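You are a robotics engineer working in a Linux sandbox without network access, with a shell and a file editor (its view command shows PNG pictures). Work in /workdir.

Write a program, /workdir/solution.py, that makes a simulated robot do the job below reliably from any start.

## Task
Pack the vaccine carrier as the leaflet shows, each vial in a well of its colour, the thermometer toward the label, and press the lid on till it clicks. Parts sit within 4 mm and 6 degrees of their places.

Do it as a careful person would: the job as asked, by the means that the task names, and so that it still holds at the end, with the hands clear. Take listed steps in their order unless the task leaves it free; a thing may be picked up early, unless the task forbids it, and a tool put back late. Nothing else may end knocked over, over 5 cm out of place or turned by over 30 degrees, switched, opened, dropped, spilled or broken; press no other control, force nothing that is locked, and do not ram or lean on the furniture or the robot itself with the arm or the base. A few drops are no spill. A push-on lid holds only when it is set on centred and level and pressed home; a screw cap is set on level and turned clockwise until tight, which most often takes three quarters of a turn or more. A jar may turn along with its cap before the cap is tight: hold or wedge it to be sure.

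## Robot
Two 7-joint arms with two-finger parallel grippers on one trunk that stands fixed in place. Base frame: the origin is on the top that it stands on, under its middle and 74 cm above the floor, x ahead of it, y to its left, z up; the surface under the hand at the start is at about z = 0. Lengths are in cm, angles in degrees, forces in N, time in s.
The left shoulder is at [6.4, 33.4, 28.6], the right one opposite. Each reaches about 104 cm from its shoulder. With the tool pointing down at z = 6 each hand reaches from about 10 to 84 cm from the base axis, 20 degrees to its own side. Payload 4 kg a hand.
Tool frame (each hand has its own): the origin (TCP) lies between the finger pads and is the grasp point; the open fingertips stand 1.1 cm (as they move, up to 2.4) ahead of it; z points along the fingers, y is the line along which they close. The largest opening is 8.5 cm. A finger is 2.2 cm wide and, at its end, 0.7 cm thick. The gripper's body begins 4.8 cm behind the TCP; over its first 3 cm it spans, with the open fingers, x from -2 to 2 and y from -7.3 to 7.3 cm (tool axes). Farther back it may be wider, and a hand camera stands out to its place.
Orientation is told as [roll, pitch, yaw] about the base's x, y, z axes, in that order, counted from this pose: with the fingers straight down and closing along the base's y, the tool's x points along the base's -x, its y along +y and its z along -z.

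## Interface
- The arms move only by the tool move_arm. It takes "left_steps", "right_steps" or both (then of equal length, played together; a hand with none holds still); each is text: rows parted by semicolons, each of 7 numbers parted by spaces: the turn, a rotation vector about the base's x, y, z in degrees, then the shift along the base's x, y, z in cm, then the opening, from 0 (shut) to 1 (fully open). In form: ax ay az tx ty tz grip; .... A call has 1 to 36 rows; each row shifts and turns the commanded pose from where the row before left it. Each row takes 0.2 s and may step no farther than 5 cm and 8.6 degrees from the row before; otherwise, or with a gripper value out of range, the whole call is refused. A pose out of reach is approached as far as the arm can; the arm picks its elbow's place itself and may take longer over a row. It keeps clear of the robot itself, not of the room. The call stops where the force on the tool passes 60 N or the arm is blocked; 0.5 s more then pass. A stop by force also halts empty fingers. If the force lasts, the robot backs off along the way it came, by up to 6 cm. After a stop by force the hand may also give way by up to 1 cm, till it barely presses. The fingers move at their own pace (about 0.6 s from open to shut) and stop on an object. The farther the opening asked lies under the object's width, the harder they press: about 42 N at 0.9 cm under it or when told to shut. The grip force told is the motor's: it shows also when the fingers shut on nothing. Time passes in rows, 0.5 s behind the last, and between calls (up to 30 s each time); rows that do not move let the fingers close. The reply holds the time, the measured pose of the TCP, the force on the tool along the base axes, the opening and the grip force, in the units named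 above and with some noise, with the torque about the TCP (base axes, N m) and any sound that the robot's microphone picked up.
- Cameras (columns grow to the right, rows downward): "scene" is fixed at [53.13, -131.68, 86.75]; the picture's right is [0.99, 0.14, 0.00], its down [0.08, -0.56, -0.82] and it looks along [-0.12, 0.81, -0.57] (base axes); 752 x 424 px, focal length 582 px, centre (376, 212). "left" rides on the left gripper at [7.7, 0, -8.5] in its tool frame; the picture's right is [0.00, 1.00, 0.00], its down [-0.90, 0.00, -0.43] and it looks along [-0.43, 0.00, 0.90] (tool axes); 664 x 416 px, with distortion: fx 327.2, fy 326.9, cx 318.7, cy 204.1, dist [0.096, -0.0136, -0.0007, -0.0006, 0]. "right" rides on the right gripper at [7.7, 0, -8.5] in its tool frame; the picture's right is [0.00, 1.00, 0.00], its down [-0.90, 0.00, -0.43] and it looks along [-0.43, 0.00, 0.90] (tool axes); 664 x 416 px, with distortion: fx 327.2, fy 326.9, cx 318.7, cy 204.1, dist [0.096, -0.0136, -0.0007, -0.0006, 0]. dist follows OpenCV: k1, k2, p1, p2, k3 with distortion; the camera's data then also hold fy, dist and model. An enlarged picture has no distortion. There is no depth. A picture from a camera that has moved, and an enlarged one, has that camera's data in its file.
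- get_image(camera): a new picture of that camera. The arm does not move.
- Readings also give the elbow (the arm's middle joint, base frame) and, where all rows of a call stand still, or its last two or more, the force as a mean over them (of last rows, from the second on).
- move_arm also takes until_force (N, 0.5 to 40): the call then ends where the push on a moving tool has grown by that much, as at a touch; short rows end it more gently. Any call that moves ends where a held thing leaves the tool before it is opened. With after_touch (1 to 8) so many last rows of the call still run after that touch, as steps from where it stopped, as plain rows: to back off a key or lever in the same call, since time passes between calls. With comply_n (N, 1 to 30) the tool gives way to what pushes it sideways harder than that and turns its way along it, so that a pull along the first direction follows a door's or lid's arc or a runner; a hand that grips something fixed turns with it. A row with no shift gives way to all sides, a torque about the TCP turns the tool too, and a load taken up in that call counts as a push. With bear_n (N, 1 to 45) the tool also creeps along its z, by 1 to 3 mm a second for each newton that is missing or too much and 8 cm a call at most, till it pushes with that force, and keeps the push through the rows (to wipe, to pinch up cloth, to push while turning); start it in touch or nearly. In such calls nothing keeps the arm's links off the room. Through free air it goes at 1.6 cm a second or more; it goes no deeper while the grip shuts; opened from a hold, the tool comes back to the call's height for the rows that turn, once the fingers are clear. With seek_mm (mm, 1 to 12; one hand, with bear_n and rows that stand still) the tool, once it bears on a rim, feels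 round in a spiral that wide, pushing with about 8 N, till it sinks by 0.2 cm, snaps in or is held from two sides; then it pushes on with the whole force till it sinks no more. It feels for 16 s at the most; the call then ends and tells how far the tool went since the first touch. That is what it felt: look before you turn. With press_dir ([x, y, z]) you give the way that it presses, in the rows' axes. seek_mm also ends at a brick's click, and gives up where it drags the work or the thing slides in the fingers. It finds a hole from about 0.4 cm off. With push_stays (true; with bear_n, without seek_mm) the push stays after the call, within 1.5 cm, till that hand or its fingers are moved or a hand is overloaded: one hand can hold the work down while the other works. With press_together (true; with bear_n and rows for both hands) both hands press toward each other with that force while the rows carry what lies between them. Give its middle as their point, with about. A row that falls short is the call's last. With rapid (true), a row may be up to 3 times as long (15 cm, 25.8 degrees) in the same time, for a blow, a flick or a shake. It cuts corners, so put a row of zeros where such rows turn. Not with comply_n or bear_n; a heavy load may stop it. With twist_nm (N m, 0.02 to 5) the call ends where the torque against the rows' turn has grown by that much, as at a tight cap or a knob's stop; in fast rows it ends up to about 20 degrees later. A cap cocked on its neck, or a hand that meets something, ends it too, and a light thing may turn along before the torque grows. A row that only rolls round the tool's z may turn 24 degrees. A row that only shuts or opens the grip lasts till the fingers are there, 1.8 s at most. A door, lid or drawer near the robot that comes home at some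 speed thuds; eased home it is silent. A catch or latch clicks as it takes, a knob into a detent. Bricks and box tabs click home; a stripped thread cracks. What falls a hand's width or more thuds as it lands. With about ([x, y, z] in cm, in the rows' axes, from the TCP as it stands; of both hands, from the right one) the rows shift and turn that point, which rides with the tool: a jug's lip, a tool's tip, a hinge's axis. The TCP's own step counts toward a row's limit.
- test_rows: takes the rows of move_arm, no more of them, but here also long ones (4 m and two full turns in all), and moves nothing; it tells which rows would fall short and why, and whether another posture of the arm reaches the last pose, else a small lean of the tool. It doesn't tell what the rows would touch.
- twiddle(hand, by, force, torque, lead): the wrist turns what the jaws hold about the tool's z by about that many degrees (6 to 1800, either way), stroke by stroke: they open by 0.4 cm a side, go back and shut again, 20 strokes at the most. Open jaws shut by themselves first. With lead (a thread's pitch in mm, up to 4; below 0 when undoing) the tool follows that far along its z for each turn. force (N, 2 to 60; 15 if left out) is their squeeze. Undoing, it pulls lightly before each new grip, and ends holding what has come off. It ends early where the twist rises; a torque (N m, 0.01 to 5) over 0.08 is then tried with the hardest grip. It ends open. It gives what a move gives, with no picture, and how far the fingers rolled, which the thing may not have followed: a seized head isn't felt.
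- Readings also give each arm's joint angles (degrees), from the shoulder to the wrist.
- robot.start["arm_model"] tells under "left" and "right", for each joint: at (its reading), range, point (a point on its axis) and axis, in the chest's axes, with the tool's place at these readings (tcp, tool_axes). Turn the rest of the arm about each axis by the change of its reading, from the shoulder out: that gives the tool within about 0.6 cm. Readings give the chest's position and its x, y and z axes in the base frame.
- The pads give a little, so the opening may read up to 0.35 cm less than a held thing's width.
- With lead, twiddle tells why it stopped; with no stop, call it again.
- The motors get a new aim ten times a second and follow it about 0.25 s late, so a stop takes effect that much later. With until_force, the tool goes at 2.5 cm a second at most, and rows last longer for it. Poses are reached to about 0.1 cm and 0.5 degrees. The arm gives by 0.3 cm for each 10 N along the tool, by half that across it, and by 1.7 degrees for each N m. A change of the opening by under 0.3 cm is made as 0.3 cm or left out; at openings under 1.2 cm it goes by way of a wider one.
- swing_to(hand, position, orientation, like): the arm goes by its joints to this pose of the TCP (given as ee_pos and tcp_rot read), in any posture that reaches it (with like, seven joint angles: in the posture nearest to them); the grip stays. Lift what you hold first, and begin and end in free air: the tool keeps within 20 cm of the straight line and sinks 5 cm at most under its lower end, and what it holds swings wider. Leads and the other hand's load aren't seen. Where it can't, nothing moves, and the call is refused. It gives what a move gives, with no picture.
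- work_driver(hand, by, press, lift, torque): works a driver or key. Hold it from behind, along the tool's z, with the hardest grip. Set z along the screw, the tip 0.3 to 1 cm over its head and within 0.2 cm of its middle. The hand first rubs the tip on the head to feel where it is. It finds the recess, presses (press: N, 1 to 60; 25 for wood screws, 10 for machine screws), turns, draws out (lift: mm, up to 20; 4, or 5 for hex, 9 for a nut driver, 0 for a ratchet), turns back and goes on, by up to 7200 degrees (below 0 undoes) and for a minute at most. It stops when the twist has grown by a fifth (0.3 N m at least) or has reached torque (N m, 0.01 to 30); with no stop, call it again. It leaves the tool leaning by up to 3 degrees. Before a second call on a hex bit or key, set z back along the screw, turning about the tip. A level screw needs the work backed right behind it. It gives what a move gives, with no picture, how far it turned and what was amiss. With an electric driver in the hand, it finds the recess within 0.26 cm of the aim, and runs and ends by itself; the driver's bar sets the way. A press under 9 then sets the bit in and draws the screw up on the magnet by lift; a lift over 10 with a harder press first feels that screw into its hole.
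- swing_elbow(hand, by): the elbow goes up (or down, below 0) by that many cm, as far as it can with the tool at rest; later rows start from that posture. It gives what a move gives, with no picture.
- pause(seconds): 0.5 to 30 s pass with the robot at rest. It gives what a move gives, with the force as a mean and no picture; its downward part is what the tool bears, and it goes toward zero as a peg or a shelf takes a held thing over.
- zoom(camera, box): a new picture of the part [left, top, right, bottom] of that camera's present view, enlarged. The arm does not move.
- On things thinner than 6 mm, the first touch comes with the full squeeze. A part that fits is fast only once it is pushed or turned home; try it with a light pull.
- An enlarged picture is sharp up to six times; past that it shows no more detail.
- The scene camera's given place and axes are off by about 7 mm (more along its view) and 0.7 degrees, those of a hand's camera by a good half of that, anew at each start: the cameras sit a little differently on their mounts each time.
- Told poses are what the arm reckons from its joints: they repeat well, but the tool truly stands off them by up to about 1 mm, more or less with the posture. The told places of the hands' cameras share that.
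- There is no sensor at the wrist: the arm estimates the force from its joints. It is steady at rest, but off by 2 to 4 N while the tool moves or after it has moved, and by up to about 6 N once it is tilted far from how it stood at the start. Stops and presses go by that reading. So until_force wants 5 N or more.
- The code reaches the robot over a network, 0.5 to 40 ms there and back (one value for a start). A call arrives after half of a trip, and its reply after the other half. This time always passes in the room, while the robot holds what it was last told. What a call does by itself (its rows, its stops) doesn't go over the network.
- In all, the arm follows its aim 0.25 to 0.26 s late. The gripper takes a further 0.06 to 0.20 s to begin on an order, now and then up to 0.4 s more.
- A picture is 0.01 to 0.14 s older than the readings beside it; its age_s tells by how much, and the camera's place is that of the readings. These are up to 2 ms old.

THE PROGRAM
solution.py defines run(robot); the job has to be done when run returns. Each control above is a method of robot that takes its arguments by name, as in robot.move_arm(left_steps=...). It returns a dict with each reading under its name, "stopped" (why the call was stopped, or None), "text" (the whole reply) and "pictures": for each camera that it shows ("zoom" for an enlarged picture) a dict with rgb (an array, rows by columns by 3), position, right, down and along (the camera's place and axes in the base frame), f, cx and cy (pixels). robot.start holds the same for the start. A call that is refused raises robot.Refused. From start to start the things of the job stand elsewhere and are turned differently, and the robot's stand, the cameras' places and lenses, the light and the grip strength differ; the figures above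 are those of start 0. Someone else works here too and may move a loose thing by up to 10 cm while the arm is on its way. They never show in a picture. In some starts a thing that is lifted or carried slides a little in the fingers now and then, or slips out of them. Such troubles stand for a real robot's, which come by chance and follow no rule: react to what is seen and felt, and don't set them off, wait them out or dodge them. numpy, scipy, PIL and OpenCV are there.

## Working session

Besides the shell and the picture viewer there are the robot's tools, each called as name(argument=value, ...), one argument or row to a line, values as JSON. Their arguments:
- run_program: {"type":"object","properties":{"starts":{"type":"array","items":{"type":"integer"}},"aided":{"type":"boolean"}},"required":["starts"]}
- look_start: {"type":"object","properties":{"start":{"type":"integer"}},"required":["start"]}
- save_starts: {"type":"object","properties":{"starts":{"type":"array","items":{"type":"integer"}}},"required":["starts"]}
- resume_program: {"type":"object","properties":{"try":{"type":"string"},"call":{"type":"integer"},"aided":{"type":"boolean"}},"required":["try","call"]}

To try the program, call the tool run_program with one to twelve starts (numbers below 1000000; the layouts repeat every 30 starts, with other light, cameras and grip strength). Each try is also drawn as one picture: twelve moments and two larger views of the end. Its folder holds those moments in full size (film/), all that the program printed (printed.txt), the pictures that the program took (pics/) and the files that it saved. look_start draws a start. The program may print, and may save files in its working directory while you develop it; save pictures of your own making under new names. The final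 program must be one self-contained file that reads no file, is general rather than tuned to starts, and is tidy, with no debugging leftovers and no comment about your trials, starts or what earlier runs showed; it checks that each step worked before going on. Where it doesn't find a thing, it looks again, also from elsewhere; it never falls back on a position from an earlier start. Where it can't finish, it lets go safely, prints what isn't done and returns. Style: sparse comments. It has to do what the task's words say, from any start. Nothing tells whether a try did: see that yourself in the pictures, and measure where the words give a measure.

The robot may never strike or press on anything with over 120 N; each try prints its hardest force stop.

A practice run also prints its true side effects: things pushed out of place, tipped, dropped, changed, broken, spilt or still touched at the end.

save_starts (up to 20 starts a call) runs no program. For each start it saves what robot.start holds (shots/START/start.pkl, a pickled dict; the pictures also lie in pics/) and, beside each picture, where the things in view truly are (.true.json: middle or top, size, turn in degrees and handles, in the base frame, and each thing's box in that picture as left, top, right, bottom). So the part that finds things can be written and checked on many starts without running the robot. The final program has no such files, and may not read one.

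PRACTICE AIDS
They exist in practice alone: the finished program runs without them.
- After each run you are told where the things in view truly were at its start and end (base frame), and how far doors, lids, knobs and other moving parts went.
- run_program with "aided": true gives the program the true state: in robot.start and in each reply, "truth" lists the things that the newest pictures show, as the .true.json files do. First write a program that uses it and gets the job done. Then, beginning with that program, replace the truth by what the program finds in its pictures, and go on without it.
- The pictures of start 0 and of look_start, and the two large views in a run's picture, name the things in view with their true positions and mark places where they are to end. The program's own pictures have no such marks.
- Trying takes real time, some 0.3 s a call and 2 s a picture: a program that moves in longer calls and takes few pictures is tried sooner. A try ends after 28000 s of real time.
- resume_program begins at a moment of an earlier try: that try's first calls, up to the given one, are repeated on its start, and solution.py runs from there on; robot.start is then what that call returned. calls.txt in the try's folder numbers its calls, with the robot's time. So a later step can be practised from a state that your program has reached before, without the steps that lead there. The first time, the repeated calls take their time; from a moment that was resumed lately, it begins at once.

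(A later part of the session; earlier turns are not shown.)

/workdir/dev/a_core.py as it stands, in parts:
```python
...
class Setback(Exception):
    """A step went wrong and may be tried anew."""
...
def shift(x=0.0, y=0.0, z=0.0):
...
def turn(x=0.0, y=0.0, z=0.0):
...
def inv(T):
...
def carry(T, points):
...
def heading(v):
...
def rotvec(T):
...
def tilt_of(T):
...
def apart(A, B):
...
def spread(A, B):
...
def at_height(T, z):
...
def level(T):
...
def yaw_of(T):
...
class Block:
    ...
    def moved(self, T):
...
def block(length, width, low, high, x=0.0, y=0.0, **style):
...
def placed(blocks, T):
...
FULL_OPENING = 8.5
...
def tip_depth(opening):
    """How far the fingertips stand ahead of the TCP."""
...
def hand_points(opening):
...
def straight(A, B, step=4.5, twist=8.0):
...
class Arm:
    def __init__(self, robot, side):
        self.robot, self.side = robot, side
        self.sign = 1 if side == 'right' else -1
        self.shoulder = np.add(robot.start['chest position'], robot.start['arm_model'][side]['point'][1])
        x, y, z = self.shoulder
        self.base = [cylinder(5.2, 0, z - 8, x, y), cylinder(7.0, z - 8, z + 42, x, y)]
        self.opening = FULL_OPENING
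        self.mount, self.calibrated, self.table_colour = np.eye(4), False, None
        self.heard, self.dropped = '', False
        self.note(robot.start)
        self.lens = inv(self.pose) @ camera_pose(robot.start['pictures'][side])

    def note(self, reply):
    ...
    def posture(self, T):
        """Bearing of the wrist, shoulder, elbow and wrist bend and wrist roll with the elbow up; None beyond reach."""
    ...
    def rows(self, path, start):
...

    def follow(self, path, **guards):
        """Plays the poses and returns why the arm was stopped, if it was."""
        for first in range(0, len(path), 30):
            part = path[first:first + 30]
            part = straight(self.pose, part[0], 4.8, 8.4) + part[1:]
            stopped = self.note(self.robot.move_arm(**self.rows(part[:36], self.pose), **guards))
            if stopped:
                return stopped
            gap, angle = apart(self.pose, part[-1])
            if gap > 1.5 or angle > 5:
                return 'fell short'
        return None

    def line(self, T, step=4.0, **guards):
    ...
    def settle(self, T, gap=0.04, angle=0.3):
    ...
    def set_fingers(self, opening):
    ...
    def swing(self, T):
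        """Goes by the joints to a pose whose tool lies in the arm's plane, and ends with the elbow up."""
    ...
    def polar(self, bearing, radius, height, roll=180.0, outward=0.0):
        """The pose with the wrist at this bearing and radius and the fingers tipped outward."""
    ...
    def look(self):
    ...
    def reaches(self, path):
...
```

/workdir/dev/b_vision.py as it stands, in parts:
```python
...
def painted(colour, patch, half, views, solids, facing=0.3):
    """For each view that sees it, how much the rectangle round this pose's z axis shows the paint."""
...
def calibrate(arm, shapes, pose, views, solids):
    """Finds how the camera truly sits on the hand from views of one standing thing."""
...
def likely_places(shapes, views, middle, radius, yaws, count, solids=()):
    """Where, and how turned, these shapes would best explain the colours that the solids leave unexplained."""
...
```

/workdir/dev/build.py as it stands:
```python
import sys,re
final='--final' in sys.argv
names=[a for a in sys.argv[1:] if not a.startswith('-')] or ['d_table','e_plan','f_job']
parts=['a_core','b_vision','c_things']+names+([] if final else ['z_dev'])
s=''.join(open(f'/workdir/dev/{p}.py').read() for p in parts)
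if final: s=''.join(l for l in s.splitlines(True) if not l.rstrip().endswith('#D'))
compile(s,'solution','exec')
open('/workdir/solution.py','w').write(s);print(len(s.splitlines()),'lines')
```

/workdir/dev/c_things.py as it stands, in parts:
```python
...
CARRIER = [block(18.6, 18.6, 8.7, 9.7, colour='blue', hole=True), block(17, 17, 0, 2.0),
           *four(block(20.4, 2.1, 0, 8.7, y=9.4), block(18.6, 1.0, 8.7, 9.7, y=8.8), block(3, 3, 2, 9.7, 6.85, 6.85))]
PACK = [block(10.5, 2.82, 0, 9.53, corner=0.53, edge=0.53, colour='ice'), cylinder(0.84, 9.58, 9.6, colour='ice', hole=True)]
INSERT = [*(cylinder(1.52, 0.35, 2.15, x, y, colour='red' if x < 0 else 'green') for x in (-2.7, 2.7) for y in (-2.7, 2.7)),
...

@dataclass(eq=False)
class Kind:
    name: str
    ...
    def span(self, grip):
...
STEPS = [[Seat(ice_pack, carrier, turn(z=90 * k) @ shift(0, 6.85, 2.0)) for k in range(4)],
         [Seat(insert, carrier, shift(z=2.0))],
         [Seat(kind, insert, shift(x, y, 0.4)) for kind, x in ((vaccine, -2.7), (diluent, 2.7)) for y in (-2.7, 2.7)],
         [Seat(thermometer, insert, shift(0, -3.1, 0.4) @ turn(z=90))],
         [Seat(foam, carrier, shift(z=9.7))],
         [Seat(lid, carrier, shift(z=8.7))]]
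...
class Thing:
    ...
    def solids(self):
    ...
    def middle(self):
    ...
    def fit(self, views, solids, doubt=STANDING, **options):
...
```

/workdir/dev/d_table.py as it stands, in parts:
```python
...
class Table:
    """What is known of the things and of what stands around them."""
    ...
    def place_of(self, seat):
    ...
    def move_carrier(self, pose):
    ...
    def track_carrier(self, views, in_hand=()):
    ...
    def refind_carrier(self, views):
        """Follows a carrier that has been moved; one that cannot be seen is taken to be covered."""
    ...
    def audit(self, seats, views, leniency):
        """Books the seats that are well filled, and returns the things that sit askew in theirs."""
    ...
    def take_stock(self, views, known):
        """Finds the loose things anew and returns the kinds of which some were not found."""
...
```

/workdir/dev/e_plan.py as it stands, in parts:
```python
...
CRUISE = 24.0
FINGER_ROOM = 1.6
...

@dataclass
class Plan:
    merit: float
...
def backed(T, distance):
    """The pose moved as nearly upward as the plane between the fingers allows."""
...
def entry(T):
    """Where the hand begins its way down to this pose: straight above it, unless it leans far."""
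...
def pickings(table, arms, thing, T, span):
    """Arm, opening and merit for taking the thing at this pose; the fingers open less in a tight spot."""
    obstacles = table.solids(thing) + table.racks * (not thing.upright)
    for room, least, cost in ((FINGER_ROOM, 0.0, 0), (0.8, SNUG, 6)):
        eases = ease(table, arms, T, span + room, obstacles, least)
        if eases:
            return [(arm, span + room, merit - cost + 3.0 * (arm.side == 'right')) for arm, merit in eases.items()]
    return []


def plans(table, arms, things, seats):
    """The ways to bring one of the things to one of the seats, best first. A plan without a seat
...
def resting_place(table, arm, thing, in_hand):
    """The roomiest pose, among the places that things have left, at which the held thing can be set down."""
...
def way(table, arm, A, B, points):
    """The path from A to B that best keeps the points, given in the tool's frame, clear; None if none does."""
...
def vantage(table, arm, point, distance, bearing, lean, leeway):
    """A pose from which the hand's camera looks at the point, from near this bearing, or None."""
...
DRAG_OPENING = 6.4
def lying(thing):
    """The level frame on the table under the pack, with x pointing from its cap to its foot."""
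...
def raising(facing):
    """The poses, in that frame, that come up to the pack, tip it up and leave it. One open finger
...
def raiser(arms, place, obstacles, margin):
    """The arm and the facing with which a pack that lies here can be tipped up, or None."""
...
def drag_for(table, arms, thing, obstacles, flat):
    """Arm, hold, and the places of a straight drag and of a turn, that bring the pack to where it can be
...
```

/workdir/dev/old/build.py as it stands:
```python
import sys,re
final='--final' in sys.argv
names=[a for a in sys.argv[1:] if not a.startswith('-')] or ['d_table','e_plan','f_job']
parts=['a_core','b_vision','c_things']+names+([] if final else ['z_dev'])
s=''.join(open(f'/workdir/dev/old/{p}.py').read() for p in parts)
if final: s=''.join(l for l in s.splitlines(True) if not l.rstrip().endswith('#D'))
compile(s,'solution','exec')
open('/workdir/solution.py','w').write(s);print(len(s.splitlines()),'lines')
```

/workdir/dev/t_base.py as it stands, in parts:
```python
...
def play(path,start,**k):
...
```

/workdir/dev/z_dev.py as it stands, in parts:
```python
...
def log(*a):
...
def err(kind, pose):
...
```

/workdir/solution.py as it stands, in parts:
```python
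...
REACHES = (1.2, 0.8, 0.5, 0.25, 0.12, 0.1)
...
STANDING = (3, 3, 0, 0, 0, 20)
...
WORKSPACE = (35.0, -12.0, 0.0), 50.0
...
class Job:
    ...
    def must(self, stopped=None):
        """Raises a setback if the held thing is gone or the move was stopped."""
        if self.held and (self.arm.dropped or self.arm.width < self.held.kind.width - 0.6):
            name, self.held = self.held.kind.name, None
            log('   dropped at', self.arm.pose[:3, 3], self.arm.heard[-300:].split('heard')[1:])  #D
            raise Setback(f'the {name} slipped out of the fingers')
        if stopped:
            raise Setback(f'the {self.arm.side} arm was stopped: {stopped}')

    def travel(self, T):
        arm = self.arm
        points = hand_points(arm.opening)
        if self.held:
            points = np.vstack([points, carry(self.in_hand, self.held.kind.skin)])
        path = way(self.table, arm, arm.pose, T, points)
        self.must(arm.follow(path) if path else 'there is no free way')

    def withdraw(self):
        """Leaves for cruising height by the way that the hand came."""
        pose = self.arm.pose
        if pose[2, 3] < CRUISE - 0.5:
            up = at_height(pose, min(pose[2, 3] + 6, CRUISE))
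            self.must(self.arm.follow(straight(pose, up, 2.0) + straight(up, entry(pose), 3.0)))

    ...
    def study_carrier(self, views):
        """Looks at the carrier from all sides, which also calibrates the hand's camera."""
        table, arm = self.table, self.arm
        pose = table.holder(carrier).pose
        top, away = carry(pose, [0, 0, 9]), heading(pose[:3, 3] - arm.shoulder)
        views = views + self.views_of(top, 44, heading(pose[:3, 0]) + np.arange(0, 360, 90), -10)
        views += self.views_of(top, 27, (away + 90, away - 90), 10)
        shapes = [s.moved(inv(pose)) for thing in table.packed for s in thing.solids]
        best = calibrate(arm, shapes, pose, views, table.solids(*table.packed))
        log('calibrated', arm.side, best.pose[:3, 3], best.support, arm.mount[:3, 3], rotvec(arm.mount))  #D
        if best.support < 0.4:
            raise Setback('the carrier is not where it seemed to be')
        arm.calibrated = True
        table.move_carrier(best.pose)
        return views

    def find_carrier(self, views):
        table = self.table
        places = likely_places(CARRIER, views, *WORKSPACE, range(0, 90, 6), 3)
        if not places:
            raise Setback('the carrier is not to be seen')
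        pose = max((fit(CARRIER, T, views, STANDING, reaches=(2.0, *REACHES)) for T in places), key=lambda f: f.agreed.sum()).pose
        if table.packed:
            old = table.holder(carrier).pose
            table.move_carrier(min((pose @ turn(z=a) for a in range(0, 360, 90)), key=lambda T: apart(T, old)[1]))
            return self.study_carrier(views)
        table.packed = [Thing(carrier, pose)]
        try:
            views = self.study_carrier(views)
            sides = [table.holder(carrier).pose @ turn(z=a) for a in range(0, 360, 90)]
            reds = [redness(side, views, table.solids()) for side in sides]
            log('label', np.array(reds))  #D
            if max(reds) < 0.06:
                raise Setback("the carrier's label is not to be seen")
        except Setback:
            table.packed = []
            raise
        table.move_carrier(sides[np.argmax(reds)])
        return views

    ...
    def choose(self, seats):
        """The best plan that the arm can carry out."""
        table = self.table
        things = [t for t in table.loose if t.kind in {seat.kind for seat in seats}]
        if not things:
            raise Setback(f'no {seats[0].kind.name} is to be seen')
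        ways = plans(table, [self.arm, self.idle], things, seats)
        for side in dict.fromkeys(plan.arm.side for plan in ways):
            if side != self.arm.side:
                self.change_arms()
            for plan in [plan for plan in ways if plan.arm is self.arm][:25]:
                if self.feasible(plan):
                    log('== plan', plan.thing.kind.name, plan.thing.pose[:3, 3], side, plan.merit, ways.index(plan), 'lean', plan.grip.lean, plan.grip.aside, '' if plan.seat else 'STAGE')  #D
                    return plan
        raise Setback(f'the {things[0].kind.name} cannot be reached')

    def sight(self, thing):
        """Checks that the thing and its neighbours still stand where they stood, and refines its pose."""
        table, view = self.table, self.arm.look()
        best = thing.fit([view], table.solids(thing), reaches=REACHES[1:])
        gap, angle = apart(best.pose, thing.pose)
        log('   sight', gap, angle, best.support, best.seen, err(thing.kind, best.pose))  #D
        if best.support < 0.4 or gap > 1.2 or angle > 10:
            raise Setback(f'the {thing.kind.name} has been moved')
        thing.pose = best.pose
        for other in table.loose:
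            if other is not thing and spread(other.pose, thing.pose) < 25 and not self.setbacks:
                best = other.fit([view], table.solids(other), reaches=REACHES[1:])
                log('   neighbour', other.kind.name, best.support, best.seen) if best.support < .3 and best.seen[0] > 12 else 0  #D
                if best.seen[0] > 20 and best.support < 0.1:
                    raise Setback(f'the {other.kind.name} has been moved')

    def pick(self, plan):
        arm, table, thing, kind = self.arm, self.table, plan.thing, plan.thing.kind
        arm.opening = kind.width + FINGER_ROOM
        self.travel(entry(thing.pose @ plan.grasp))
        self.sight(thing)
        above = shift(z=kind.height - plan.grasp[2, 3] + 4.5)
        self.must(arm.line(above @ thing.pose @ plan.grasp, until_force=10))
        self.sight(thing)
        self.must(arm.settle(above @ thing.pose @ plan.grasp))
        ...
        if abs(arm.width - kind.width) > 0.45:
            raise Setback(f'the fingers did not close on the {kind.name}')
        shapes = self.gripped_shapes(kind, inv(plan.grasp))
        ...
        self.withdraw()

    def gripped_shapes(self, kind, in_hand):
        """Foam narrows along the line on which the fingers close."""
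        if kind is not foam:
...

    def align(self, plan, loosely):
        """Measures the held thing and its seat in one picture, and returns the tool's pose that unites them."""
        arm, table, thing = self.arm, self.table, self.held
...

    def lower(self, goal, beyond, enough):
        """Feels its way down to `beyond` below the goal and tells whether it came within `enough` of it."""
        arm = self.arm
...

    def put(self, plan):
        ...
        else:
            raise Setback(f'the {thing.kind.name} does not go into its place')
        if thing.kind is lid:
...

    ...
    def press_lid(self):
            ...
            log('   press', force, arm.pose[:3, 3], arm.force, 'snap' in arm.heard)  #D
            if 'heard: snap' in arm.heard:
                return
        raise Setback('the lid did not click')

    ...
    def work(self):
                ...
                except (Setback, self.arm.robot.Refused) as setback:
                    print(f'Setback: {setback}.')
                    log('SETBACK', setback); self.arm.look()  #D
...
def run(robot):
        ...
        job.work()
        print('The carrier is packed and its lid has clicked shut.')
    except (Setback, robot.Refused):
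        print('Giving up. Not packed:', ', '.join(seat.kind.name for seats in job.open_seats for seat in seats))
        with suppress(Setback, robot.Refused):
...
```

```bash
cd /workdir/dev; cp f_job.py f_job_v1.txt; cat > f_job.py <<'EOF'


# ---------------------------------------------------------------- the job

REST_BEARING = {'left': -55, 'right': -10}
SWEEPS = {'right': ((25, 10), (-15, 12), (-15, 34), (10, 42), (35, 36), (65, 26), (65, 5)),
          'left': ((-55, 10), (-75, 25), (-45, 30), (-30, 5))}
NUDGES = ((0, 0), (0, 0), (0.12, 0), (-0.12, 0), (0, 0.12), (0, -0.12))
PATIENCE = 12


class Job:
    def __init__(self, robot):
        self.right, self.left = self.arms = Arm(robot, 'right'), Arm(robot, 'left')
        self.arm, self.table = self.right, Table(self.arms)
        self.open_seats = [list(step) for step in STEPS]
        self.held, self.in_hand, self.held_width = None, None, 0.0
        self.setbacks = self.puts = 0

    # ------------------------------------------------------------ getting about

    def must(self, stopped=None):
        """Raises a setback if the held thing is gone or the move was stopped."""
        arm, thing = self.arm, self.held
        if thing and (arm.dropped or arm.width < self.held_width - 0.5 or arm.squeeze < 1):
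            log('   dropped at', arm.pose[:3, 3], arm.width, arm.squeeze)  #D
            self.held, thing.pose = None, shift(*arm.pose[:2, 3])
            self.table.loose.append(thing)
            raise Setback(f'the {thing.kind.name} slipped out of the fingers')
        if stopped:
            raise Setback(f'the {arm.side} arm was stopped: {stopped}')

    def travel(self, T):
        arm = self.arm
        points = hand_points(arm.opening)
        if self.held:
            points = np.vstack([points, carry(self.in_hand, self.held.kind.skin)])
        path = way(self.table, arm, arm.pose, T, points)
        self.must(arm.follow(path) if path else 'there is no free way')

    def withdraw(self):
        """Leaves for cruising height by the way that the hand came."""
        pose = self.arm.pose
        if pose[2, 3] < CRUISE - 0.5:
            up = backed(pose, min(6, CRUISE - pose[2, 3]))
            stopped = self.arm.follow(straight(pose, up, 2.0) + straight(up, entry(pose), 3.0))
            self.must(stopped if self.arm.pose[2, 3] < CRUISE - 4 else None)

    def park(self):
        """Folds the working arm up out of the other one's way."""
        self.withdraw()
        self.travel(self.arm.polar(REST_BEARING[self.arm.side], 36, 36))
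        self.must(self.arm.swing(self.arm.polar(REST_BEARING[self.arm.side], 18, 63, 180, 80)))

    def get_ready(self):
        for self.arm in self.arms:
            arm = self.arm
            home = arm.polar(REST_BEARING[arm.side], 34, 42, 100 if arm.sign * arm.joints[6] < 0 else 260)
            arm.line(at_height(arm.pose, 42))
            arm.line(shift(*(home[:3, 3] - arm.pose[:3, 3])) @ arm.pose)
            self.must(arm.swing(home))
        self.park()
        self.arm = self.right

    def use(self, arm):
        if arm is not self.arm:
            self.park()
            self.arm = arm
            self.must(arm.swing(arm.polar(REST_BEARING[arm.side], 36, 36)))
        if self.table.packed and not arm.calibrated:
            self.study_carrier([])

    # ------------------------------------------------------------ looking

    def views_from(self, poses):
        self.arm.opening = FULL_OPENING
        views = []
        for T in poses:
            self.travel(T)
            views.append(self.arm.look())
        return views

    def views_of(self, point, distance, bearings, lean, leeway=45):
        poses = [vantage(self.table, self.arm, point, distance, bearing, lean, leeway) for bearing in bearings]
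        return self.views_from(sorted((T for T in poses if T is not None), key=lambda T: self.arm.posture(T)[4]))

    def sweep(self, arm, turned=0):
        self.use(arm)
        return self.views_from([arm.polar(bearing + turned, 28, 40, 180, outward - abs(turned) / 2) for bearing, outward in SWEEPS[arm.side]])

    def study_carrier(self, views):
        """Looks at the carrier from all sides, which also calibrates the hand's camera."""
        table, arm = self.table, self.arm
        pose = table.holder(carrier).pose
        top, away = carry(pose, [0, 0, 9]), heading(pose[:3, 3] - arm.shoulder)
        views = views + self.views_of(top, 44, heading(pose[:3, 0]) + np.arange(0, 360, 90), -10)
        views += self.views_of(top, 27, (away + 90, away - 90), 10)
        shapes = [s.moved(inv(pose)) for thing in table.packed for s in thing.solids]
        best = calibrate(arm, shapes, pose, views, table.solids(*table.packed))
        log('calibrated', arm.side, best.pose[:3, 3], best.support, arm.mount[:3, 3], rotvec(arm.mount))  #D
        if best.support < 0.4:
            raise Setback('the carrier is not where it seemed to be')
        arm.calibrated = True
        table.move_carrier(best.pose)
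        return views

    def find_carrier(self, views):
        table = self.table
        places = likely_places(CARRIER, views, *WORKSPACE, range(0, 90, 6), 3)
        if not places:
            raise Setback('the carrier is not to be seen')
        best = max((fit(CARRIER, T, views, STANDING, reaches=(2.0, *REACHES)) for T in places), key=lambda f: f.agreed.sum())
        table.packed = [Thing(carrier, best.pose)]
        try:
            views = self.study_carrier(views)
            sides = [table.holder(carrier).pose @ turn(z=a) for a in range(0, 360, 90)]
            reds = [max(painted('red', side @ LABEL, (6, 2), views, table.solids(), facing=0.12), default=0) for side in sides]
            log('label', np.array(reds))  #D
            if max(reds) < 0.06:
                raise Setback("the carrier's label is not to be seen")
        except Setback:
            table.packed = []
            raise
        table.move_carrier(sides[np.argmax(reds)])
        return views

    def look_inside(self, seats, unbooked=()):
        """Books the seats that are well filled; returns the view from above and the things that sit askew."""
        table = self.table
        views = self.views_of(carry(table.holder(carrier).pose, [0, 0, 9]), 27, [yaw_of(self.arm.pose) + 180], 25, 180)
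        if not views:
            raise Setback('the carrier cannot be looked into')
        table.track_carrier(views, unbooked)
        return views, table.audit(seats, views, 1 + 0.25 * max(0, self.puts - 1))

    def survey(self, seats):
        """Finds the carrier and everything that is still to be packed, with more and closer looks where needed."""
        table, askew = self.table, []
        views = self.sweep(self.right, (0, 0, 10, -10)[self.setbacks % 4])
        if not table.packed:
            views = self.find_carrier(views)
        else:
            if not table.track_carrier(views):
                table.refind_carrier(views)
            inside, askew = self.look_inside(seats)
            views += inside
        before, visited, sweeps = table.loose, [], [(self.right, -15), (self.left, 0)]
        while True:
            missing = table.take_stock(views, askew)
            gone = [t for t in before if t.kind in missing and all(spread(t.pose, other.pose) > 1.5 for other in table.loose)]
            spots = [t.middle for t in table.loose if not t.upright] + [t.middle for t in gone]
            spots = [spot for spot in spots if all(spread(spot, seen) > 6 for seen in visited)]
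            for spot in spots:
                if all(spread(spot, seen) > 6 for seen in visited):
                    visited.append(spot)
                    views += self.views_of(spot[:3, 3], 34, np.arange(0, 360, 90) + 30 * self.setbacks, -5)
            if not spots and missing and sweeps:
                views += self.sweep(*sweeps.pop(0))
            elif not spots:
                break
        log('stock', [(t.kind.name[:4], *t.middle[:3, 3].round(1).tolist(), int(tilt_of(t.pose))) for t in table.loose], len(table.leaflet), len(table.racks))  #D

    def sight(self, thing):
        """Checks that the thing and its neighbours still stand where they stood, and refines its pose."""
        table, view = self.table, self.arm.look()
        best = thing.fit([view], table.solids(thing), reaches=REACHES[1:])
        gap, angle = apart(best.pose, thing.pose)
        log('   sight', gap, angle, best.support, best.seen, err(thing.kind, best.pose))  #D
        if best.support < 0.4 or gap > 1.2 or angle > 10:
            raise Setback(f'the {thing.kind.name} is not where it was')
        thing.pose = best.pose
        for other in table.loose:
            if other is not thing and spread(other.pose, thing.pose) < 25 and not self.setbacks:
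                best = other.fit([view], table.solids(other), reaches=REACHES[1:])
                log('   neighbour', other.kind.name, best.support, best.seen) if best.support < .3 and best.seen[0] > 12 else 0  #D
                if best.seen[0] > 20 and best.support < 0.1:
                    raise Setback(f'the {other.kind.name} is not where it was')

    # ------------------------------------------------------------ taking

    def feasible(self, plan):
        arm, table, thing = self.arm, self.table, plan.thing
        arm.opening = plan.opening
        points, pick = hand_points(arm.opening), thing.pose @ plan.grasp
        legs = [way(table, arm, arm.pose, entry(pick), points), [pick]]
        if plan.seat:
            put = shift(z=plan.grip.short) @ table.place_of(plan.seat) @ plan.in_seat @ plan.grasp
            points = np.vstack([points, carry(inv(plan.grasp), thing.kind.skin)])
            legs += [[entry(pick)], way(table, arm, entry(pick), entry(put), points), [put]]
        return all(legs) and arm.reaches([T for leg in legs for T in leg[::-4][::-1]])

    def choose(self, things, seats):
        """The best plan that an arm can carry out, or None. What lies in the carrier goes first."""
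        table = self.table
        inside = [t for t in things if spread(t.middle, table.holder(carrier).pose) < 11]
        ways = inside and plans(table, self.arms, inside, seats) or plans(table, self.arms, things, seats)
        for arm in dict.fromkeys(plan.arm for plan in ways):
            self.use(arm)
            for plan in [plan for plan in ways if plan.arm is arm][:40]:
                if self.feasible(plan):
                    log('== plan', plan.thing.kind.name, plan.thing.pose[:3, 3], arm.side, plan.merit, ways.index(plan), 'lean', plan.grip.lean, plan.grip.aside, 'tilt', tilt_of(plan.thing.pose), '' if plan.seat else 'STAGE')  #D
                    return plan
        return None

    def pick(self, plan):
        arm, table, thing, kind = self.arm, self.table, plan.thing, plan.thing.kind
        arm.opening = plan.opening
        self.travel(entry(thing.pose @ plan.grasp))
        self.sight(thing)
        arm.failed_grasps.append(thing.pose @ plan.grasp)
        rise = carry(thing.pose, kind.skin)[:, 2].max() - (thing.pose @ plan.grasp)[2, 3] + 4.5
        self.must(arm.line(backed(thing.pose @ plan.grasp, rise), until_force=10))
        self.sight(thing)
        grasp = thing.pose @ plan.grasp
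        self.must(arm.settle(backed(grasp, rise)) or arm.line(grasp, step=0.5, until_force=8) or arm.settle(grasp, gap=0.08))
        self.must(arm.set_fingers(kind.shut_to))
        log('   grip', arm.width, arm.squeeze)  #D
        if not -0.65 < arm.width - kind.span(plan.grip) < 0.45 or arm.squeeze < 2:
            raise Setback(f'the fingers did not close on the {kind.name}')
        if thing.upright:
            thing.pose = self.gripped_pose(thing, plan)
        arm.failed_grasps.pop()
        table.loose.remove(thing)
        if thing.on_table and kind is not ice_pack:
            table.vacated.append(level(thing.pose))
        self.held, self.in_hand, self.held_width = thing, inv(arm.pose) @ thing.pose, arm.width
        self.withdraw()

    def gripped_shapes(self, kind, in_hand):
        """Foam narrows along the line on which the fingers close."""
        if kind is not foam:
            return kind.shapes
        scale = 1 + np.abs(in_hand[1, :3]) * (min(self.arm.width + 0.06, kind.width) / kind.width - 1)
        return [replace(s, half=tuple(s.half * scale)) for s in kind.shapes]

    def gripped_pose(self, thing, plan):
        arm, kind = self.arm, thing.kind
        # Held by its handle, the lid shows no edge that tells its place along the handle.
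        doubt = {lid: (0, 0.5, 0, 0, 0, 5), foam: (0.2, 0.03, 0, 0, 0, 1)}.get(kind, (0.5, 0.5, 0, 0, 0, 5 * (kind.period > 15)))
        best = fit(self.gripped_shapes(kind, inv(plan.grasp)), thing.pose, [arm.look()], doubt, self.table.solids(thing),
                   shift(*thing.pose[:3, 3]) @ turn(z=yaw_of(arm.pose)), REACHES[1:])
        log('   gripped', (inv(thing.pose @ plan.grasp) @ best.pose @ plan.grasp)[:3, 3], best.support, best.seen, err(kind, best.pose))  #D
        return best.pose if best.support > 0.3 else thing.pose

    # ------------------------------------------------------------ putting

    def align(self, plan, loosely):
        """Measures the held thing and its seat in one picture, and returns the tool's pose that unites them."""
        arm, table, thing, kind = self.arm, self.table, self.held, self.held.kind
        view, shapes = arm.look(), self.gripped_shapes(kind, self.in_hand)
        pads = arm.pose @ shift(z=tip_depth(arm.width) - 0.8)
        frame = shift(*pads[:3, 3]) @ turn(z=yaw_of(pads))
        spin = 10 if kind is insert else 0.3 * (kind.period > 15)
        doubt = (0.4, 0.2, 1.0, 0.5, 4, spin) if loosely else (0.08, 0.08, 1.0, 0.2, 0.7, spin)
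        free = {lid: (0, 1, 1, 1, 1, 1), foam: (0.5, 0.3, 0.2, 1, 1, 1)}.get(kind, np.ones(6))
        best = fit(shapes, arm.pose @ self.in_hand, [view], np.multiply(free, doubt), table.solids(), frame, REACHES[1:])
        if best.support < 0.55:
            wider = fit(shapes, arm.pose @ self.in_hand, [view], np.multiply(free, (0.6, 0.3, 1.5, 2, 10, 2 * spin)), table.solids(), frame)
            best = wider if wider.support > best.support + 0.1 else best
        d = inv(frame) @ best.pose @ inv(arm.pose @ self.in_hand) @ frame; log('   in hand', d[:3, 3], rotvec(d), best.support, best.seen, 'w', arm.width, err(kind, best.pose))  #D
        if best.support > 0.3:
            self.in_hand = inv(arm.pose) @ best.pose
        elif kind is not foam:
            raise Setback(f'the {kind.name} has shifted in the fingers')
        in_hand = placed(shapes, arm.pose @ self.in_hand)
        if kind is not lid and not table.track_carrier([view], in_hand):
            raise Setback('the carrier is not where it was')
        if plan.seat.holder is insert:
            holder = table.holder(insert)
            wells = holder.fit([view], table.solids(holder) + in_hand, (0.1, 0.1, 0, 0, 0, 1), reaches=REACHES[3:])
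            log('   wells', (inv(holder.pose) @ wells.pose)[:2, 3], rotvec(inv(holder.pose) @ wells.pose)[2], wells.support, wells.seen)  #D
            holder.pose = wells.pose
        return table.place_of(plan.seat) @ plan.in_seat @ inv(self.in_hand)

    def lower(self, goal, beyond, enough):
        """Feels its way down to `beyond` below the goal and tells whether it came within `enough` of it."""
        arm = self.arm
        for force in (6, 9):
            start = at_height(goal, arm.pose[2, 3])
            near = at_height(goal, min(start[2, 3], goal[2, 3] + 2.6))
            arm.follow(straight(start, near, 0.4) + straight(near, shift(z=-beyond) @ goal, 0.18), until_force=force)
            log('   lower', force, arm.pose[2, 3] - goal[2, 3], (arm.pose[:2, 3] - goal[:2, 3]), arm.force, 'w', arm.width)  #D
            self.must()
            if arm.pose[2, 3] - goal[2, 3] < enough:
                return True
        return False

    def put(self, plan):
        arm, table, thing, seat = self.arm, self.table, self.held, plan.seat
        goal = table.place_of(seat) @ plan.in_seat @ inv(self.in_hand)
        self.travel(entry(goal))
        lift = shift(z=(14.2 if thing.kind is lid else 12.8) - table.place_of(seat)[2, 3])
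        arm.heard = ''
        for attempt, nudge in enumerate(NUDGES):
            self.must(arm.line(lift @ goal, step=2.0) or arm.settle(lift @ goal, gap=0.1))
            goal = shift(*(table.place_of(seat)[:3, :2] @ nudge)) @ self.align(plan, attempt > 0 or not thing.upright)
            self.must(arm.settle(lift @ goal, gap=0.025, angle=0.15))
            beyond = -0.2 if thing.kind is foam else 0.8
            if plan.grip.short:
                beyond = min(beyond, goal[2, 3] - (table.place_of(seat) @ plan.grasp)[2, 3] - plan.grip.short)
            if self.lower(goal, max(beyond, -1.15), 1.35 if plan.grip.short else 0.7):
                return
        raise Setback(f'the {thing.kind.name} does not go into its place')

    def press_lid(self):
        arm = self.arm
        for force in (32, 40):
            arm.line(shift(z=-2.2) @ arm.pose, step=0.1, until_force=force)
            log('   press', force, arm.pose[:3, 3], arm.force, 'snap' in arm.heard)  #D
            if 'heard: snap' in arm.heard:
                return
        raise Setback('the lid did not click')

    def let_go(self):
        kind, self.held = self.held.kind, None
        self.arm.set_fingers(max(self.arm.width + 0.2, kind.width) + (1.4 if kind in (foam, lid) else 0.6))
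        self.must(self.arm.line(self.arm.pose @ shift(z=-3), step=1.0))
        self.withdraw()

    def set_aside(self):
        thing = self.held
        self.withdraw()
        pose = resting_place(self.table, self.arm, thing, self.in_hand)
        goal = pose @ inv(self.in_hand)
        log('   aside', pose[:3, 3], tilt_of(pose))  #D
        self.travel(entry(goal))
        self.must(self.arm.line(shift(z=6) @ goal, step=2.0))
        self.lower(goal, 1.5, 1.5)
        thing.pose = pose
        self.table.loose.append(thing)
        self.let_go()

    def pack(self, plan, seats):
        self.pick(plan)
        self.put(plan)
        if plan.thing.kind is lid:
            self.press_lid()
            seats.clear()
            self.let_go()
            return
        self.let_go()
        self.puts += 1
        self.look_inside(seats, placed(plan.thing.kind.shapes, self.table.place_of(plan.seat)))
        if plan.seat in seats:
            raise Setback(f'the {plan.thing.kind.name} does not sit in its place')

    # ------------------------------------------------------------ a toppled ice pack

    def tip_up(self, thing, arm, facing):
        coming, tipping, leaving = raising(facing)
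        self.use(arm)
        arm.opening = FULL_OPENING
        self.travel(entry(lying(thing) @ coming[0]))
        self.sight(thing)
        coming, tipping, leaving = ([lying(thing) @ T for T in poses] for poses in (coming, tipping, leaving))
        self.must(arm.line(shift(z=4) @ coming[0], step=2.0) or arm.line(coming[0], step=0.5, until_force=8))
        self.must(arm.follow(coming) or arm.settle(coming[-1]))
        self.must(arm.play(tipping, arm.pose) or arm.play(leaving, tipping[-1]))

    def drag(self, thing, arm, hold, line, arc):
        self.use(arm)
        arm.opening = DRAG_OPENING
        self.travel(entry(line[0] @ hold))
        self.sight(thing)
        self.must(arm.line(shift(z=3) @ line[0] @ hold, step=2.0))
        if not arm.line(shift(z=-1.5) @ line[0] @ hold, step=0.25, until_force=7):
            raise Setback('the fingers did not meet the toppled ice pack')
        stops = [at_height(place @ hold, arm.pose[2, 3]) for place in (line[0], line[-1], *arc[1:])]
        path = [T for A, B in zip(stops, stops[1:]) for T in straight(A, B, 0.7, 4)]
        for first in range(0, len(path), 30):
            self.must(arm.play(path[first:first + 30], ([stops[0]] + path)[first], bear_n=10, press_dir=[0, 0, -1]))
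        log('   dragged', arm.pose[:3, 3], stops[-1][:3, 3], arm.force)  #D
        arm.line(shift(z=4) @ arm.pose, step=1.0)

    def right_pack(self, thing):
        """One stroke toward standing the pack up again."""
        table = self.table
        obstacles, flat = table.solids(thing) + table.racks + table.wall, thing.middle[2, 3] < 1.9
        hold = flat and raiser(self.arms, lying(thing), obstacles, 0)
        log('== right pack', thing.middle[:3, 3], tilt_of(thing.pose), 'UP' if hold else 'DRAG')  #D
        if hold:
            self.tip_up(thing, *hold)
        else:
            self.drag(thing, *drag_for(table, self.arms, thing, obstacles, flat))
        thing.pose = shift(*self.arm.pose[:2, 3])

    # ------------------------------------------------------------ the whole

    def free_the_hand(self):
        if self.held:
            self.set_aside()
        elif self.arm.opening < self.arm.width - 0.05 or self.arm.opening < 1.6:
            self.arm.set_fingers(self.arm.width + FINGER_ROOM)
        self.withdraw()

    def advance(self, seats):
        things = [t for t in self.table.loose if t.kind in {seat.kind for seat in seats}]
        plan = self.choose(things, seats)
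        toppled = [t for t in things if t.kind is ice_pack and abs(t.pose[2, 1]) > 0.6]
        if plan and plan.seat:
            self.pack(plan, seats)
        elif plan:
            plan.thing.regripped = True
            self.pick(plan)
            self.set_aside()
        elif toppled:
            self.right_pack(toppled[self.setbacks % len(toppled)])
            raise Setback('a toppled ice pack had to be righted first')
        else:
            raise Setback(f'the {things[0].kind.name} cannot be reached' if things else f'no {seats[0].kind.name} is to be seen')

    def work(self):
        self.get_ready()
        informed = False
        for seats in self.open_seats:
            informed &= all(t.upright for t in self.table.loose if t.kind in {seat.kind for seat in seats})
            while seats:
                wanting = len(seats)
                try:
                    if informed:
                        self.advance(seats)
                    else:
                        self.free_the_hand()
                        self.survey(seats)
                        informed = True
                except (Setback, self.arm.robot.Refused) as setback:
                    print(f'Setback: {setback}.')
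                    log('SETBACK', setback); self.arm.look()  #D
                    self.setbacks, informed = self.setbacks + 1, False
                    if self.setbacks > PATIENCE:
                        raise
                if len(seats) < wanting:
                    self.setbacks = self.puts = 0
        self.arm.line(shift(z=8) @ self.arm.pose)


def run(robot):
    job = Job(robot)
    try:
        job.work()
        print('The carrier is packed and its lid has clicked shut.')
    except (Setback, robot.Refused):
        print('Giving up. Not packed:', ', '.join(seat.kind.name for seats in job.open_seats for seat in seats))
        with suppress(Setback, robot.Refused):
            job.free_the_hand()
EOF
python3 - <<'EOF'
import re
s=open('a_core.py').read()
s=s.replace("""        self.heard, self.dropped = '', False
""","""        self.heard, self.dropped, self.failed_grasps = '', False, []
""")
s=s.replace('''    def follow(self, path, **guards):
        """Plays the poses and returns why the arm was stopped, if it was."""
''','''    def play(self, path, start, **guards):
        """Plays the poses in one call and returns why the arm was stopped, if it was."""
        return self.note(self.robot.move_arm(**self.rows(path, start), **guards))

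    def follow(self, path, **guards):
''')
s=s.replace("stopped = self.note(self.robot.move_arm(**self.rows(part[:36], self.pose), **guards))","stopped = self.play(part[:36], self.pose, **guards)")
open('a_core.py','w').write(s)
s=open('c_things.py').read()
s=s.replace("PACK = [block(10.5","LABEL = shift(0, -10.6, 4.5) @ turn(x=90)\nPACK = [block(10.5")
open('c_things.py','w').write(s)
s=open('e_plan.py').read()
s=s.replace("""            return [(arm, span + room, merit - cost + 3.0 * (arm.side == 'right')) for arm, merit in eases.items()]
""","""            failures = {arm: sum(np.less(apart(T, failed), (2, 20)).all() for failed in arm.failed_grasps) for arm in eases}
            return [(arm, span + room, merit - cost - 3.0 * failures[arm] + 3.0 * (arm.side == 'right')) for arm, merit in eases.items()]
""")
open('e_plan.py','w').write(s)
EOF
grep -n -A8 "def redness" bak1/*.py | cut -c1-200; python3 build.py
```

```text
bak1/d_table.py:50:def redness(pose, views, solids):
bak1/d_table.py-51-    """How red the wall on the -y side of a carrier at this pose looks where it can be seen."""
bak1/d_table.py-52-    wall = carry(pose, [[x, -10.6, z] for x in np.linspace(-6, 6, 13) for z in np.linspace(2.5, 6.5, 9)])
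bak1/d_table.py-53-    seen = [0.0]
bak1/d_table.py-54-    for view in views:
bak1/d_table.py-55-        shown = view.shows(wall, solids)
bak1/d_table.py-56-        if unit(view.eye - wall.mean(0)) @ pose[:3, 1] < -0.12 and shown.mean() > 0.4:
bak1/d_table.py-57-            seen.append(sample(view.paint['red'], view.project(wall[shown])[None]).mean())
bak1/d_table.py-58-    return max(seen)
1671 lines
```

run_program(
  starts=[7],
  aided=true,
)

```text
start 7: the program crashed; ended at 255 s after 146 calls; force stops 0; side effects: none; picture: runs/040_start7/film.png
truly, at the start (base frame, cm): ice pack middle [50.1, -22.8, 5.2], turned 42.0 degrees; ice pack middle [67.8, -44.9, 4.8], turned -60.0 degrees; ice pack middle [58.1, -31.7, 5.2], turned 42.0 degrees; ice pack middle [60.1, -49.3, 4.8], turned 155.0 degrees; vial insert middle [13.0, -4.2, 3.6], turned 123.0 degrees; vaccine vial middle [24.7, 14.8, 2.5], turned 180.0 degrees; vaccine vial middle [53.2, -3.3, 2.5], turned -169.0 degrees; diluent vial middle [13.5, -29.4, 2.5], turned -42.0 degrees; diluent vial middle [33.5, 22.0, 2.5], turned -4.0 degrees; thermometer middle [17.4, 12.9, 3.4], turned -4.0 degrees; foam pad middle [41.5, -40.4, 1.7], turned 85.0 degrees; carrier lid middle [42.7, 9.2, 4.6], turned -43.0 degrees; vaccine carrier middle [31.5, -18.0, 4.9], turned -45.0 degrees; ice pack rack middle [56.1, -29.5, 1.3], turned -48.0 degrees; leaflet middle [73.6, -18.6, 13.3], turned -51.0 degrees
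truly, at the end (base frame, cm): ice pack middle [36.3, -22.7, 6.8], turned 45.0 degrees; ice pack middle [36.2, -13.2, 6.8], turned -45.0 degrees; ice pack middle [26.7, -13.2, 6.8], turned -135.0 degrees; ice pack middle [26.6, -22.8, 6.8], turned -45.0 degrees; vial insert middle [13.0, -4.2, 3.6], turned 123.0 degrees; vaccine vial middle [24.7, 14.8, 2.5], turned 180.0 degrees; vaccine vial middle [53.2, -3.3, 2.5], turned -169.0 degrees; diluent vial middle [13.5, -29.4, 2.5], turned -42.0 degrees; diluent vial middle [33.5, 22.0, 2.5], turned -4.0 degrees; thermometer middle [17.4, 12.9, 3.4], turned -4.0 degrees; foam pad middle [41.5, -40.4, 1.7], turned 85.0 degrees; carrier lid middle [42.7, 9.2, 4.6], turned -43.0 degrees; vaccine carrier middle [31.5, -18.0, 4.9], turned -45.0 degrees; ice pack rack middle [56.1, -29.5, 1.3], turned -48.0 degrees; leaflet middle [73.6, -18.6, 13.3], turned -51.0 degrees
Traceback (most recent call last):
  File "solution.py", line 1668, in run
    try: _run(robot)
         ~~~~^^^^^^^
  File "solution.py", line 1638, in run
    job.work()
    ~~~~~~~~^^
  File "solution.py", line 1619, in work
    self.advance(seats)
    ~~~~~~~~~~~~^^^^^^^
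  File "solution.py", line 1596, in advance
    plan = self.choose(things, seats)
  File "solution.py", line 1399, in choose
    log('== plan', plan.thing.kind.name, plan.thing.pose[:3, 3], arm.side, plan.merit, ways.index(plan), 'lean', plan.grip.lean, plan.grip.aside, 'tilt', tilt_of(plan.thing.pose), '' if plan.seat else 'STAGE')  #D
                                                                                       ~~~~~~~~~~^^^^^^
  File "<string>", line 18, in __eq__
ValueError: The truth value of an array with more than one element is ambiguous. Use a.any() or a.all()
```

```bash
cd /workdir/dev; python3 - <<'EOF'
s=open('e_plan.py').read()
s=s.replace("@dataclass\nclass Plan","@dataclass(eq=False)\nclass Plan")
open('e_plan.py','w').write(s)
EOF
python3 build.py; grep -v '^  #' ../runs/040_start7/log.txt | cut -c1-150 | head -64; grep '^  #' ../runs/040_start7/log.txt | tail -1
```

```text
1671 lines
calibrated right [31.5, -18.07, -0.0] 0.82 [-0.01, 0.5, -0.38] [0.96, -0.1, 0.33]
label [0.0, 0.0, 0.0, 0.14000000059604645]
   found lid [42.88, 9.29, 4.8] 0.0 0.78 10
   found ice pack [50.23, -22.86, 5.24] 0.0 0.82 11
   found ice pack [60.08, -49.39, 4.86] 0.0 0.72 6
   found ice pack [68.02, -44.93, 4.57] 0.0 0.67 5
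   found ice pack [58.23, -31.81, 5.43] 0.0 0.62 5
   found vial insert [13.09, -4.01, 3.43] 0.0 0.75 8
   found foam pad [41.56, -40.5, 1.54] 0.0 0.72 8
   found thermometer [17.32, 13.2, 2.88] 0.0 0.62 4
   found vaccine vial [53.34, -3.32, 2.44] 0.0 0.7 6
   found vaccine vial [24.64, 15.08, 2.21] 0.0 0.62 3
   found diluent vial [13.43, -29.37, 2.39] 0.0 0.7 7
   found diluent vial [33.55, 22.16, 2.52] 0.0 0.61 2
stock [('lid', 42.9, 9.3, 4.8, 0), ('ice ', 50.2, -22.9, 5.2, 0), ('ice ', 60.1, -49.4, 4.9, 0), ('ice ', 68.0, -44.9, 4.6, 0), ('ice ', 58.2, -31.8, 
== plan ice pack [50.23, -22.86, 0.47] right 5.45 0 lean 0 0.0 tilt 0.0 
   sight 0.09 0.62 0.81 [104] e[0.05,-0.11,0.04,-0.1]
   sight 0.17 0.11 0.86 [157] e[-0.1,-0.18,0.04,-0.2]
   grip 2.8 24.9
   gripped [-0.07, 0.1, -0.0] 0.76 [152] e[-0.09,-0.31,0.04,-0.7]
   in hand [-0.15, -0.01, 0.19] [-0.21, 0.47, 0.26] 0.9 [152] w 2.8 e[-0.06,-0.12,0.29,-0.7]
   carrier [-0.04, -0.01] 0.02 0.89 [95]
   lower 6 0.31 [-0.02, -0.02] [0.9, -1.8, -2.0] w 2.8
   carrier [0.07, -0.09] -0.1 0.99 [146]
   audit ice pack [0.0, 0.0] 0.0 0.0 [104] TRUE e[0.01,9.37,-0.04,89.7]
   audit ice pack [0.0, 0.0] -0.0 0.0 [103] TRUE e[-9.68,9.42,-0.04,-0.3]
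   audit ice pack [0.0, 0.0] -0.0 0.0 [103] TRUE e[-9.73,-0.27,-0.04,89.7]
   audit ice pack [-0.07, -0.06] -0.1 0.83 [103] TRUE e[-0.04,-0.32,-0.04,-0.3]
== plan ice pack [68.02, -44.93, -0.2] right 5.45 0 lean 0 0.0 tilt 0.0 
   sight 0.04 0.73 0.81 [102] e[0.22,-0.07,-0.23,-0.2]
   sight 0.24 0.59 0.58 [156] e[0.35,-0.27,-0.23,-0.8]
   grip 2.8 24.9
   gripped [-0.06, 0.1, -0.0] 0.42 [153] e[0.37,-0.38,-0.23,-1.8]
   in hand [-0.29, -0.02, 0.42] [-0.13, 0.76, 0.8] 0.94 [123] w 2.8 e[0.13,-0.02,0.16,-0.2]
   carrier [-0.09, 0.12] 0.27 0.73 [109]
   lower 6 0.26 [0.06, -0.05] [1.1, -0.8, -1.8] w 2.8
   carrier [0.15, -0.05] -0.08 0.9 [219]
   audit ice pack [-0.05, -0.13] -0.22 0.8 [103] TRUE e[0.19,-0.11,-0.04,-0.1]
   audit ice pack [0.0, 0.0] 0.0 0.0 [103] TRUE e[-9.5,-0.09,-0.04,89.9]
   audit ice pack [0.0, 0.0] -0.0 0.0 [104] TRUE e[-9.61,-0.28,-0.04,89.9]
== plan ice pack [58.23, -31.81, 0.67] right 5.32 0 lean 0 0.0 tilt 0.0 
   sight 0.27 0.39 0.85 [105] e[-0.05,0.09,0.23,-0.6]
   sight 0.07 0.31 0.99 [156] e[0.01,0.13,0.23,-0.3]
   grip 2.8 25.5
   gripped [-0.03, 0.11, 0.0] 0.93 [151] e[-0.04,0.23,0.23,-0.4]
   in hand [0.02, 0.0, -0.0] [-0.17, 0.4, 0.01] 0.97 [152] w 2.8 e[0.01,-0.21,0.23,0.0]
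   carrier [0.08, -0.02] -0.13 0.69 [209]
   lower 6 0.32 [-0.03, -0.03] [-0.5, -1.0, -1.0] w 2.8
   carrier [-0.07, -0.0] -0.05 0.88 [311]
   audit ice pack [0.05, -0.04] 0.08 0.82 [103] TRUE e[0.01,-0.09,-0.03,-0.3]
   audit ice pack [0.0, -0.36] 0.11 0.13 [103] TRUE e[-9.63,-0.28,-0.03,89.7]
== plan ice pack [60.08, -49.39, 0.09] right 4.7 0 lean 12 0.0 tilt 0.0 
   sight 0.14 0.12 1.0 [96] e[-0.13,-0.01,0.06,-0.5]
   sight 0.12 0.09 1.0 [154] e[-0.24,0.03,0.06,-0.6]
   grip 2.8 24.9
   gripped [-0.04, 0.08, -0.01] 0.97 [150] e[-0.32,-0.02,0.06,-0.4]
   in hand [-0.03, -0.0, 0.1] [-0.02, 0.48, -0.17] 0.95 [146] w 2.8 e[0.15,-0.04,0.14,-0.4]
   carrier [-0.06, 0.29] -0.09 0.66 [204]
   lower 6 7.45 [-0.04, 0.01] [-0.8, -0.8, -1.2] w 2.8
   lower 9 0.28 [0.0, -0.06] [-1.5, -1.8, -1.1] w 2.8
   carrier [0.01, -0.19] 0.19 0.85 [383]
   audit ice pack [0.0, -0.02] -0.09 0.67 [104] TRUE e[0.11,-0.08,-0.03,-0.2]
Traceback (most recent call last):
  File "solution.py", line 1668, in run
  #32 views_from cpu 44.61
```

run_program(
  starts=[7,16],
  aided=true,
)

```text
start 7: the program ran to its end; ended at 585 s after 378 calls; force stops 0; side effects: vc vial is still touched; picture: runs/041_start7/film.png
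truly, at the start (base frame, cm): ice pack middle [50.1, -22.8, 5.2], turned 42.0 degrees; ice pack middle [67.8, -44.9, 4.8], turned -60.0 degrees; ice pack middle [58.1, -31.7, 5.2], turned 42.0 degrees; ice pack middle [60.1, -49.3, 4.8], turned 155.0 degrees; vial insert middle [13.0, -4.2, 3.6], turned 123.0 degrees; vaccine vial middle [24.7, 14.8, 2.5], turned 180.0 degrees; vaccine vial middle [53.2, -3.3, 2.5], turned -169.0 degrees; diluent vial middle [13.5, -29.4, 2.5], turned -42.0 degrees; diluent vial middle [33.5, 22.0, 2.5], turned -4.0 degrees; thermometer middle [17.4, 12.9, 3.4], turned -4.0 degrees; foam pad middle [41.5, -40.4, 1.7], turned 85.0 degrees; carrier lid middle [42.7, 9.2, 4.6], turned -43.0 degrees; vaccine carrier middle [31.5, -18.0, 4.9], turned -45.0 degrees; ice pack rack middle [56.1, -29.5, 1.3], turned -48.0 degrees; leaflet middle [73.6, -18.6, 13.3], turned -51.0 degrees
truly, at the end (base frame, cm): ice pack middle [36.3, -13.2, 6.8], turned 135.0 degrees; ice pack middle [36.3, -22.8, 6.8], turned -135.0 degrees; ice pack middle [26.7, -13.2, 6.8], turned -135.0 degrees; ice pack middle [26.7, -22.9, 6.8], turned -45.0 degrees; vial insert middle [31.4, -18.1, 5.6], turned -45.0 degrees; vaccine vial middle [27.6, -18.2, 4.9], turned 41.0 degrees; diluent vial middle [21.8, -8.2, 20.7], turned -12.0 degrees; diluent vial middle [31.4, -21.9, 4.9], turned -93.0 degrees; thermometer middle [17.4, 12.9, 3.4], turned -4.0 degrees; foam pad middle [41.5, -40.4, 1.7], turned 85.0 degrees; carrier lid middle [38.7, 6.2, 4.6], turned -41.0 degrees; vaccine carrier middle [31.5, -18.0, 4.9], turned -45.0 degrees
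Setback: the right arm was stopped: fell short.
Setback: the right arm was stopped: fell short.
Setback: the right arm was stopped: fell short.
Setback: the right arm was stopped: fell short.
Setback: the right arm was stopped: fell short.
Setback: the right arm was stopped: fell short.
Setback: the right arm was stopped: fell short.
Setback: the right arm was stopped: fell short.
Setback: the right arm was stopped: fell short.
Setback: the right arm was stopped: fell short.
Setback: the right arm was stopped: fell short.
Setback: the right arm was stopped: fell short.
Setback: the right arm was stopped: fell short.
Giving up. Not packed: diluent vial, thermometer, foam pad, lid

start 16: the program ran to its end; ended at 610 s after 370 calls; force stops 0; side effects: none; picture: runs/041_start16/film.png
truly, at the start (base frame, cm): ice pack middle [50.1, -21.5, 5.2], turned 42.0 degrees; ice pack middle [68.7, -49.1, 4.8], turned 168.0 degrees; ice pack middle [20.4, -39.2, 4.8], turned -159.0 degrees; ice pack middle [62.2, -34.8, 5.2], turned 42.0 degrees; vial insert middle [8.6, -12.3, 3.6], turned -59.0 degrees; vaccine vial middle [14.7, 16.1, 2.5], turned 63.0 degrees; vaccine vial middle [28.7, 2.2, 2.5], turned -132.0 degrees; diluent vial middle [21.2, 5.6, 2.5], turned -178.0 degrees; diluent vial middle [22.0, 11.8, 2.5], turned 77.0 degrees; thermometer middle [16.1, -2.4, 3.4], turned 11.0 degrees; foam pad middle [38.3, -49.1, 1.7], turned -85.0 degrees; carrier lid middle [43.5, 10.8, 4.6], turned -134.0 degrees; leaflet middle [73.6, -18.6, 13.3], turned -51.0 degrees; vaccine carrier middle [31.5, -18.0, 4.9], turned -45.0 degrees; ice pack rack middle [56.2, -28.1, 1.3], turned -48.0 degrees
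truly, at the end (base frame, cm): ice pack middle [36.3, -13.2, 6.8], turned 135.0 degrees; ice pack middle [36.4, -22.8, 6.8], turned -135.0 degrees; carrier lid middle [31.5, -18.0, 13.3], turned -45.0 degrees; vaccine carrier middle [31.5, -18.0, 4.9], turned -45.0 degrees; ice pack rack middle [56.1, -28.1, 1.3], turned -48.0 degrees
The carrier is packed and its lid has clicked shut.
```

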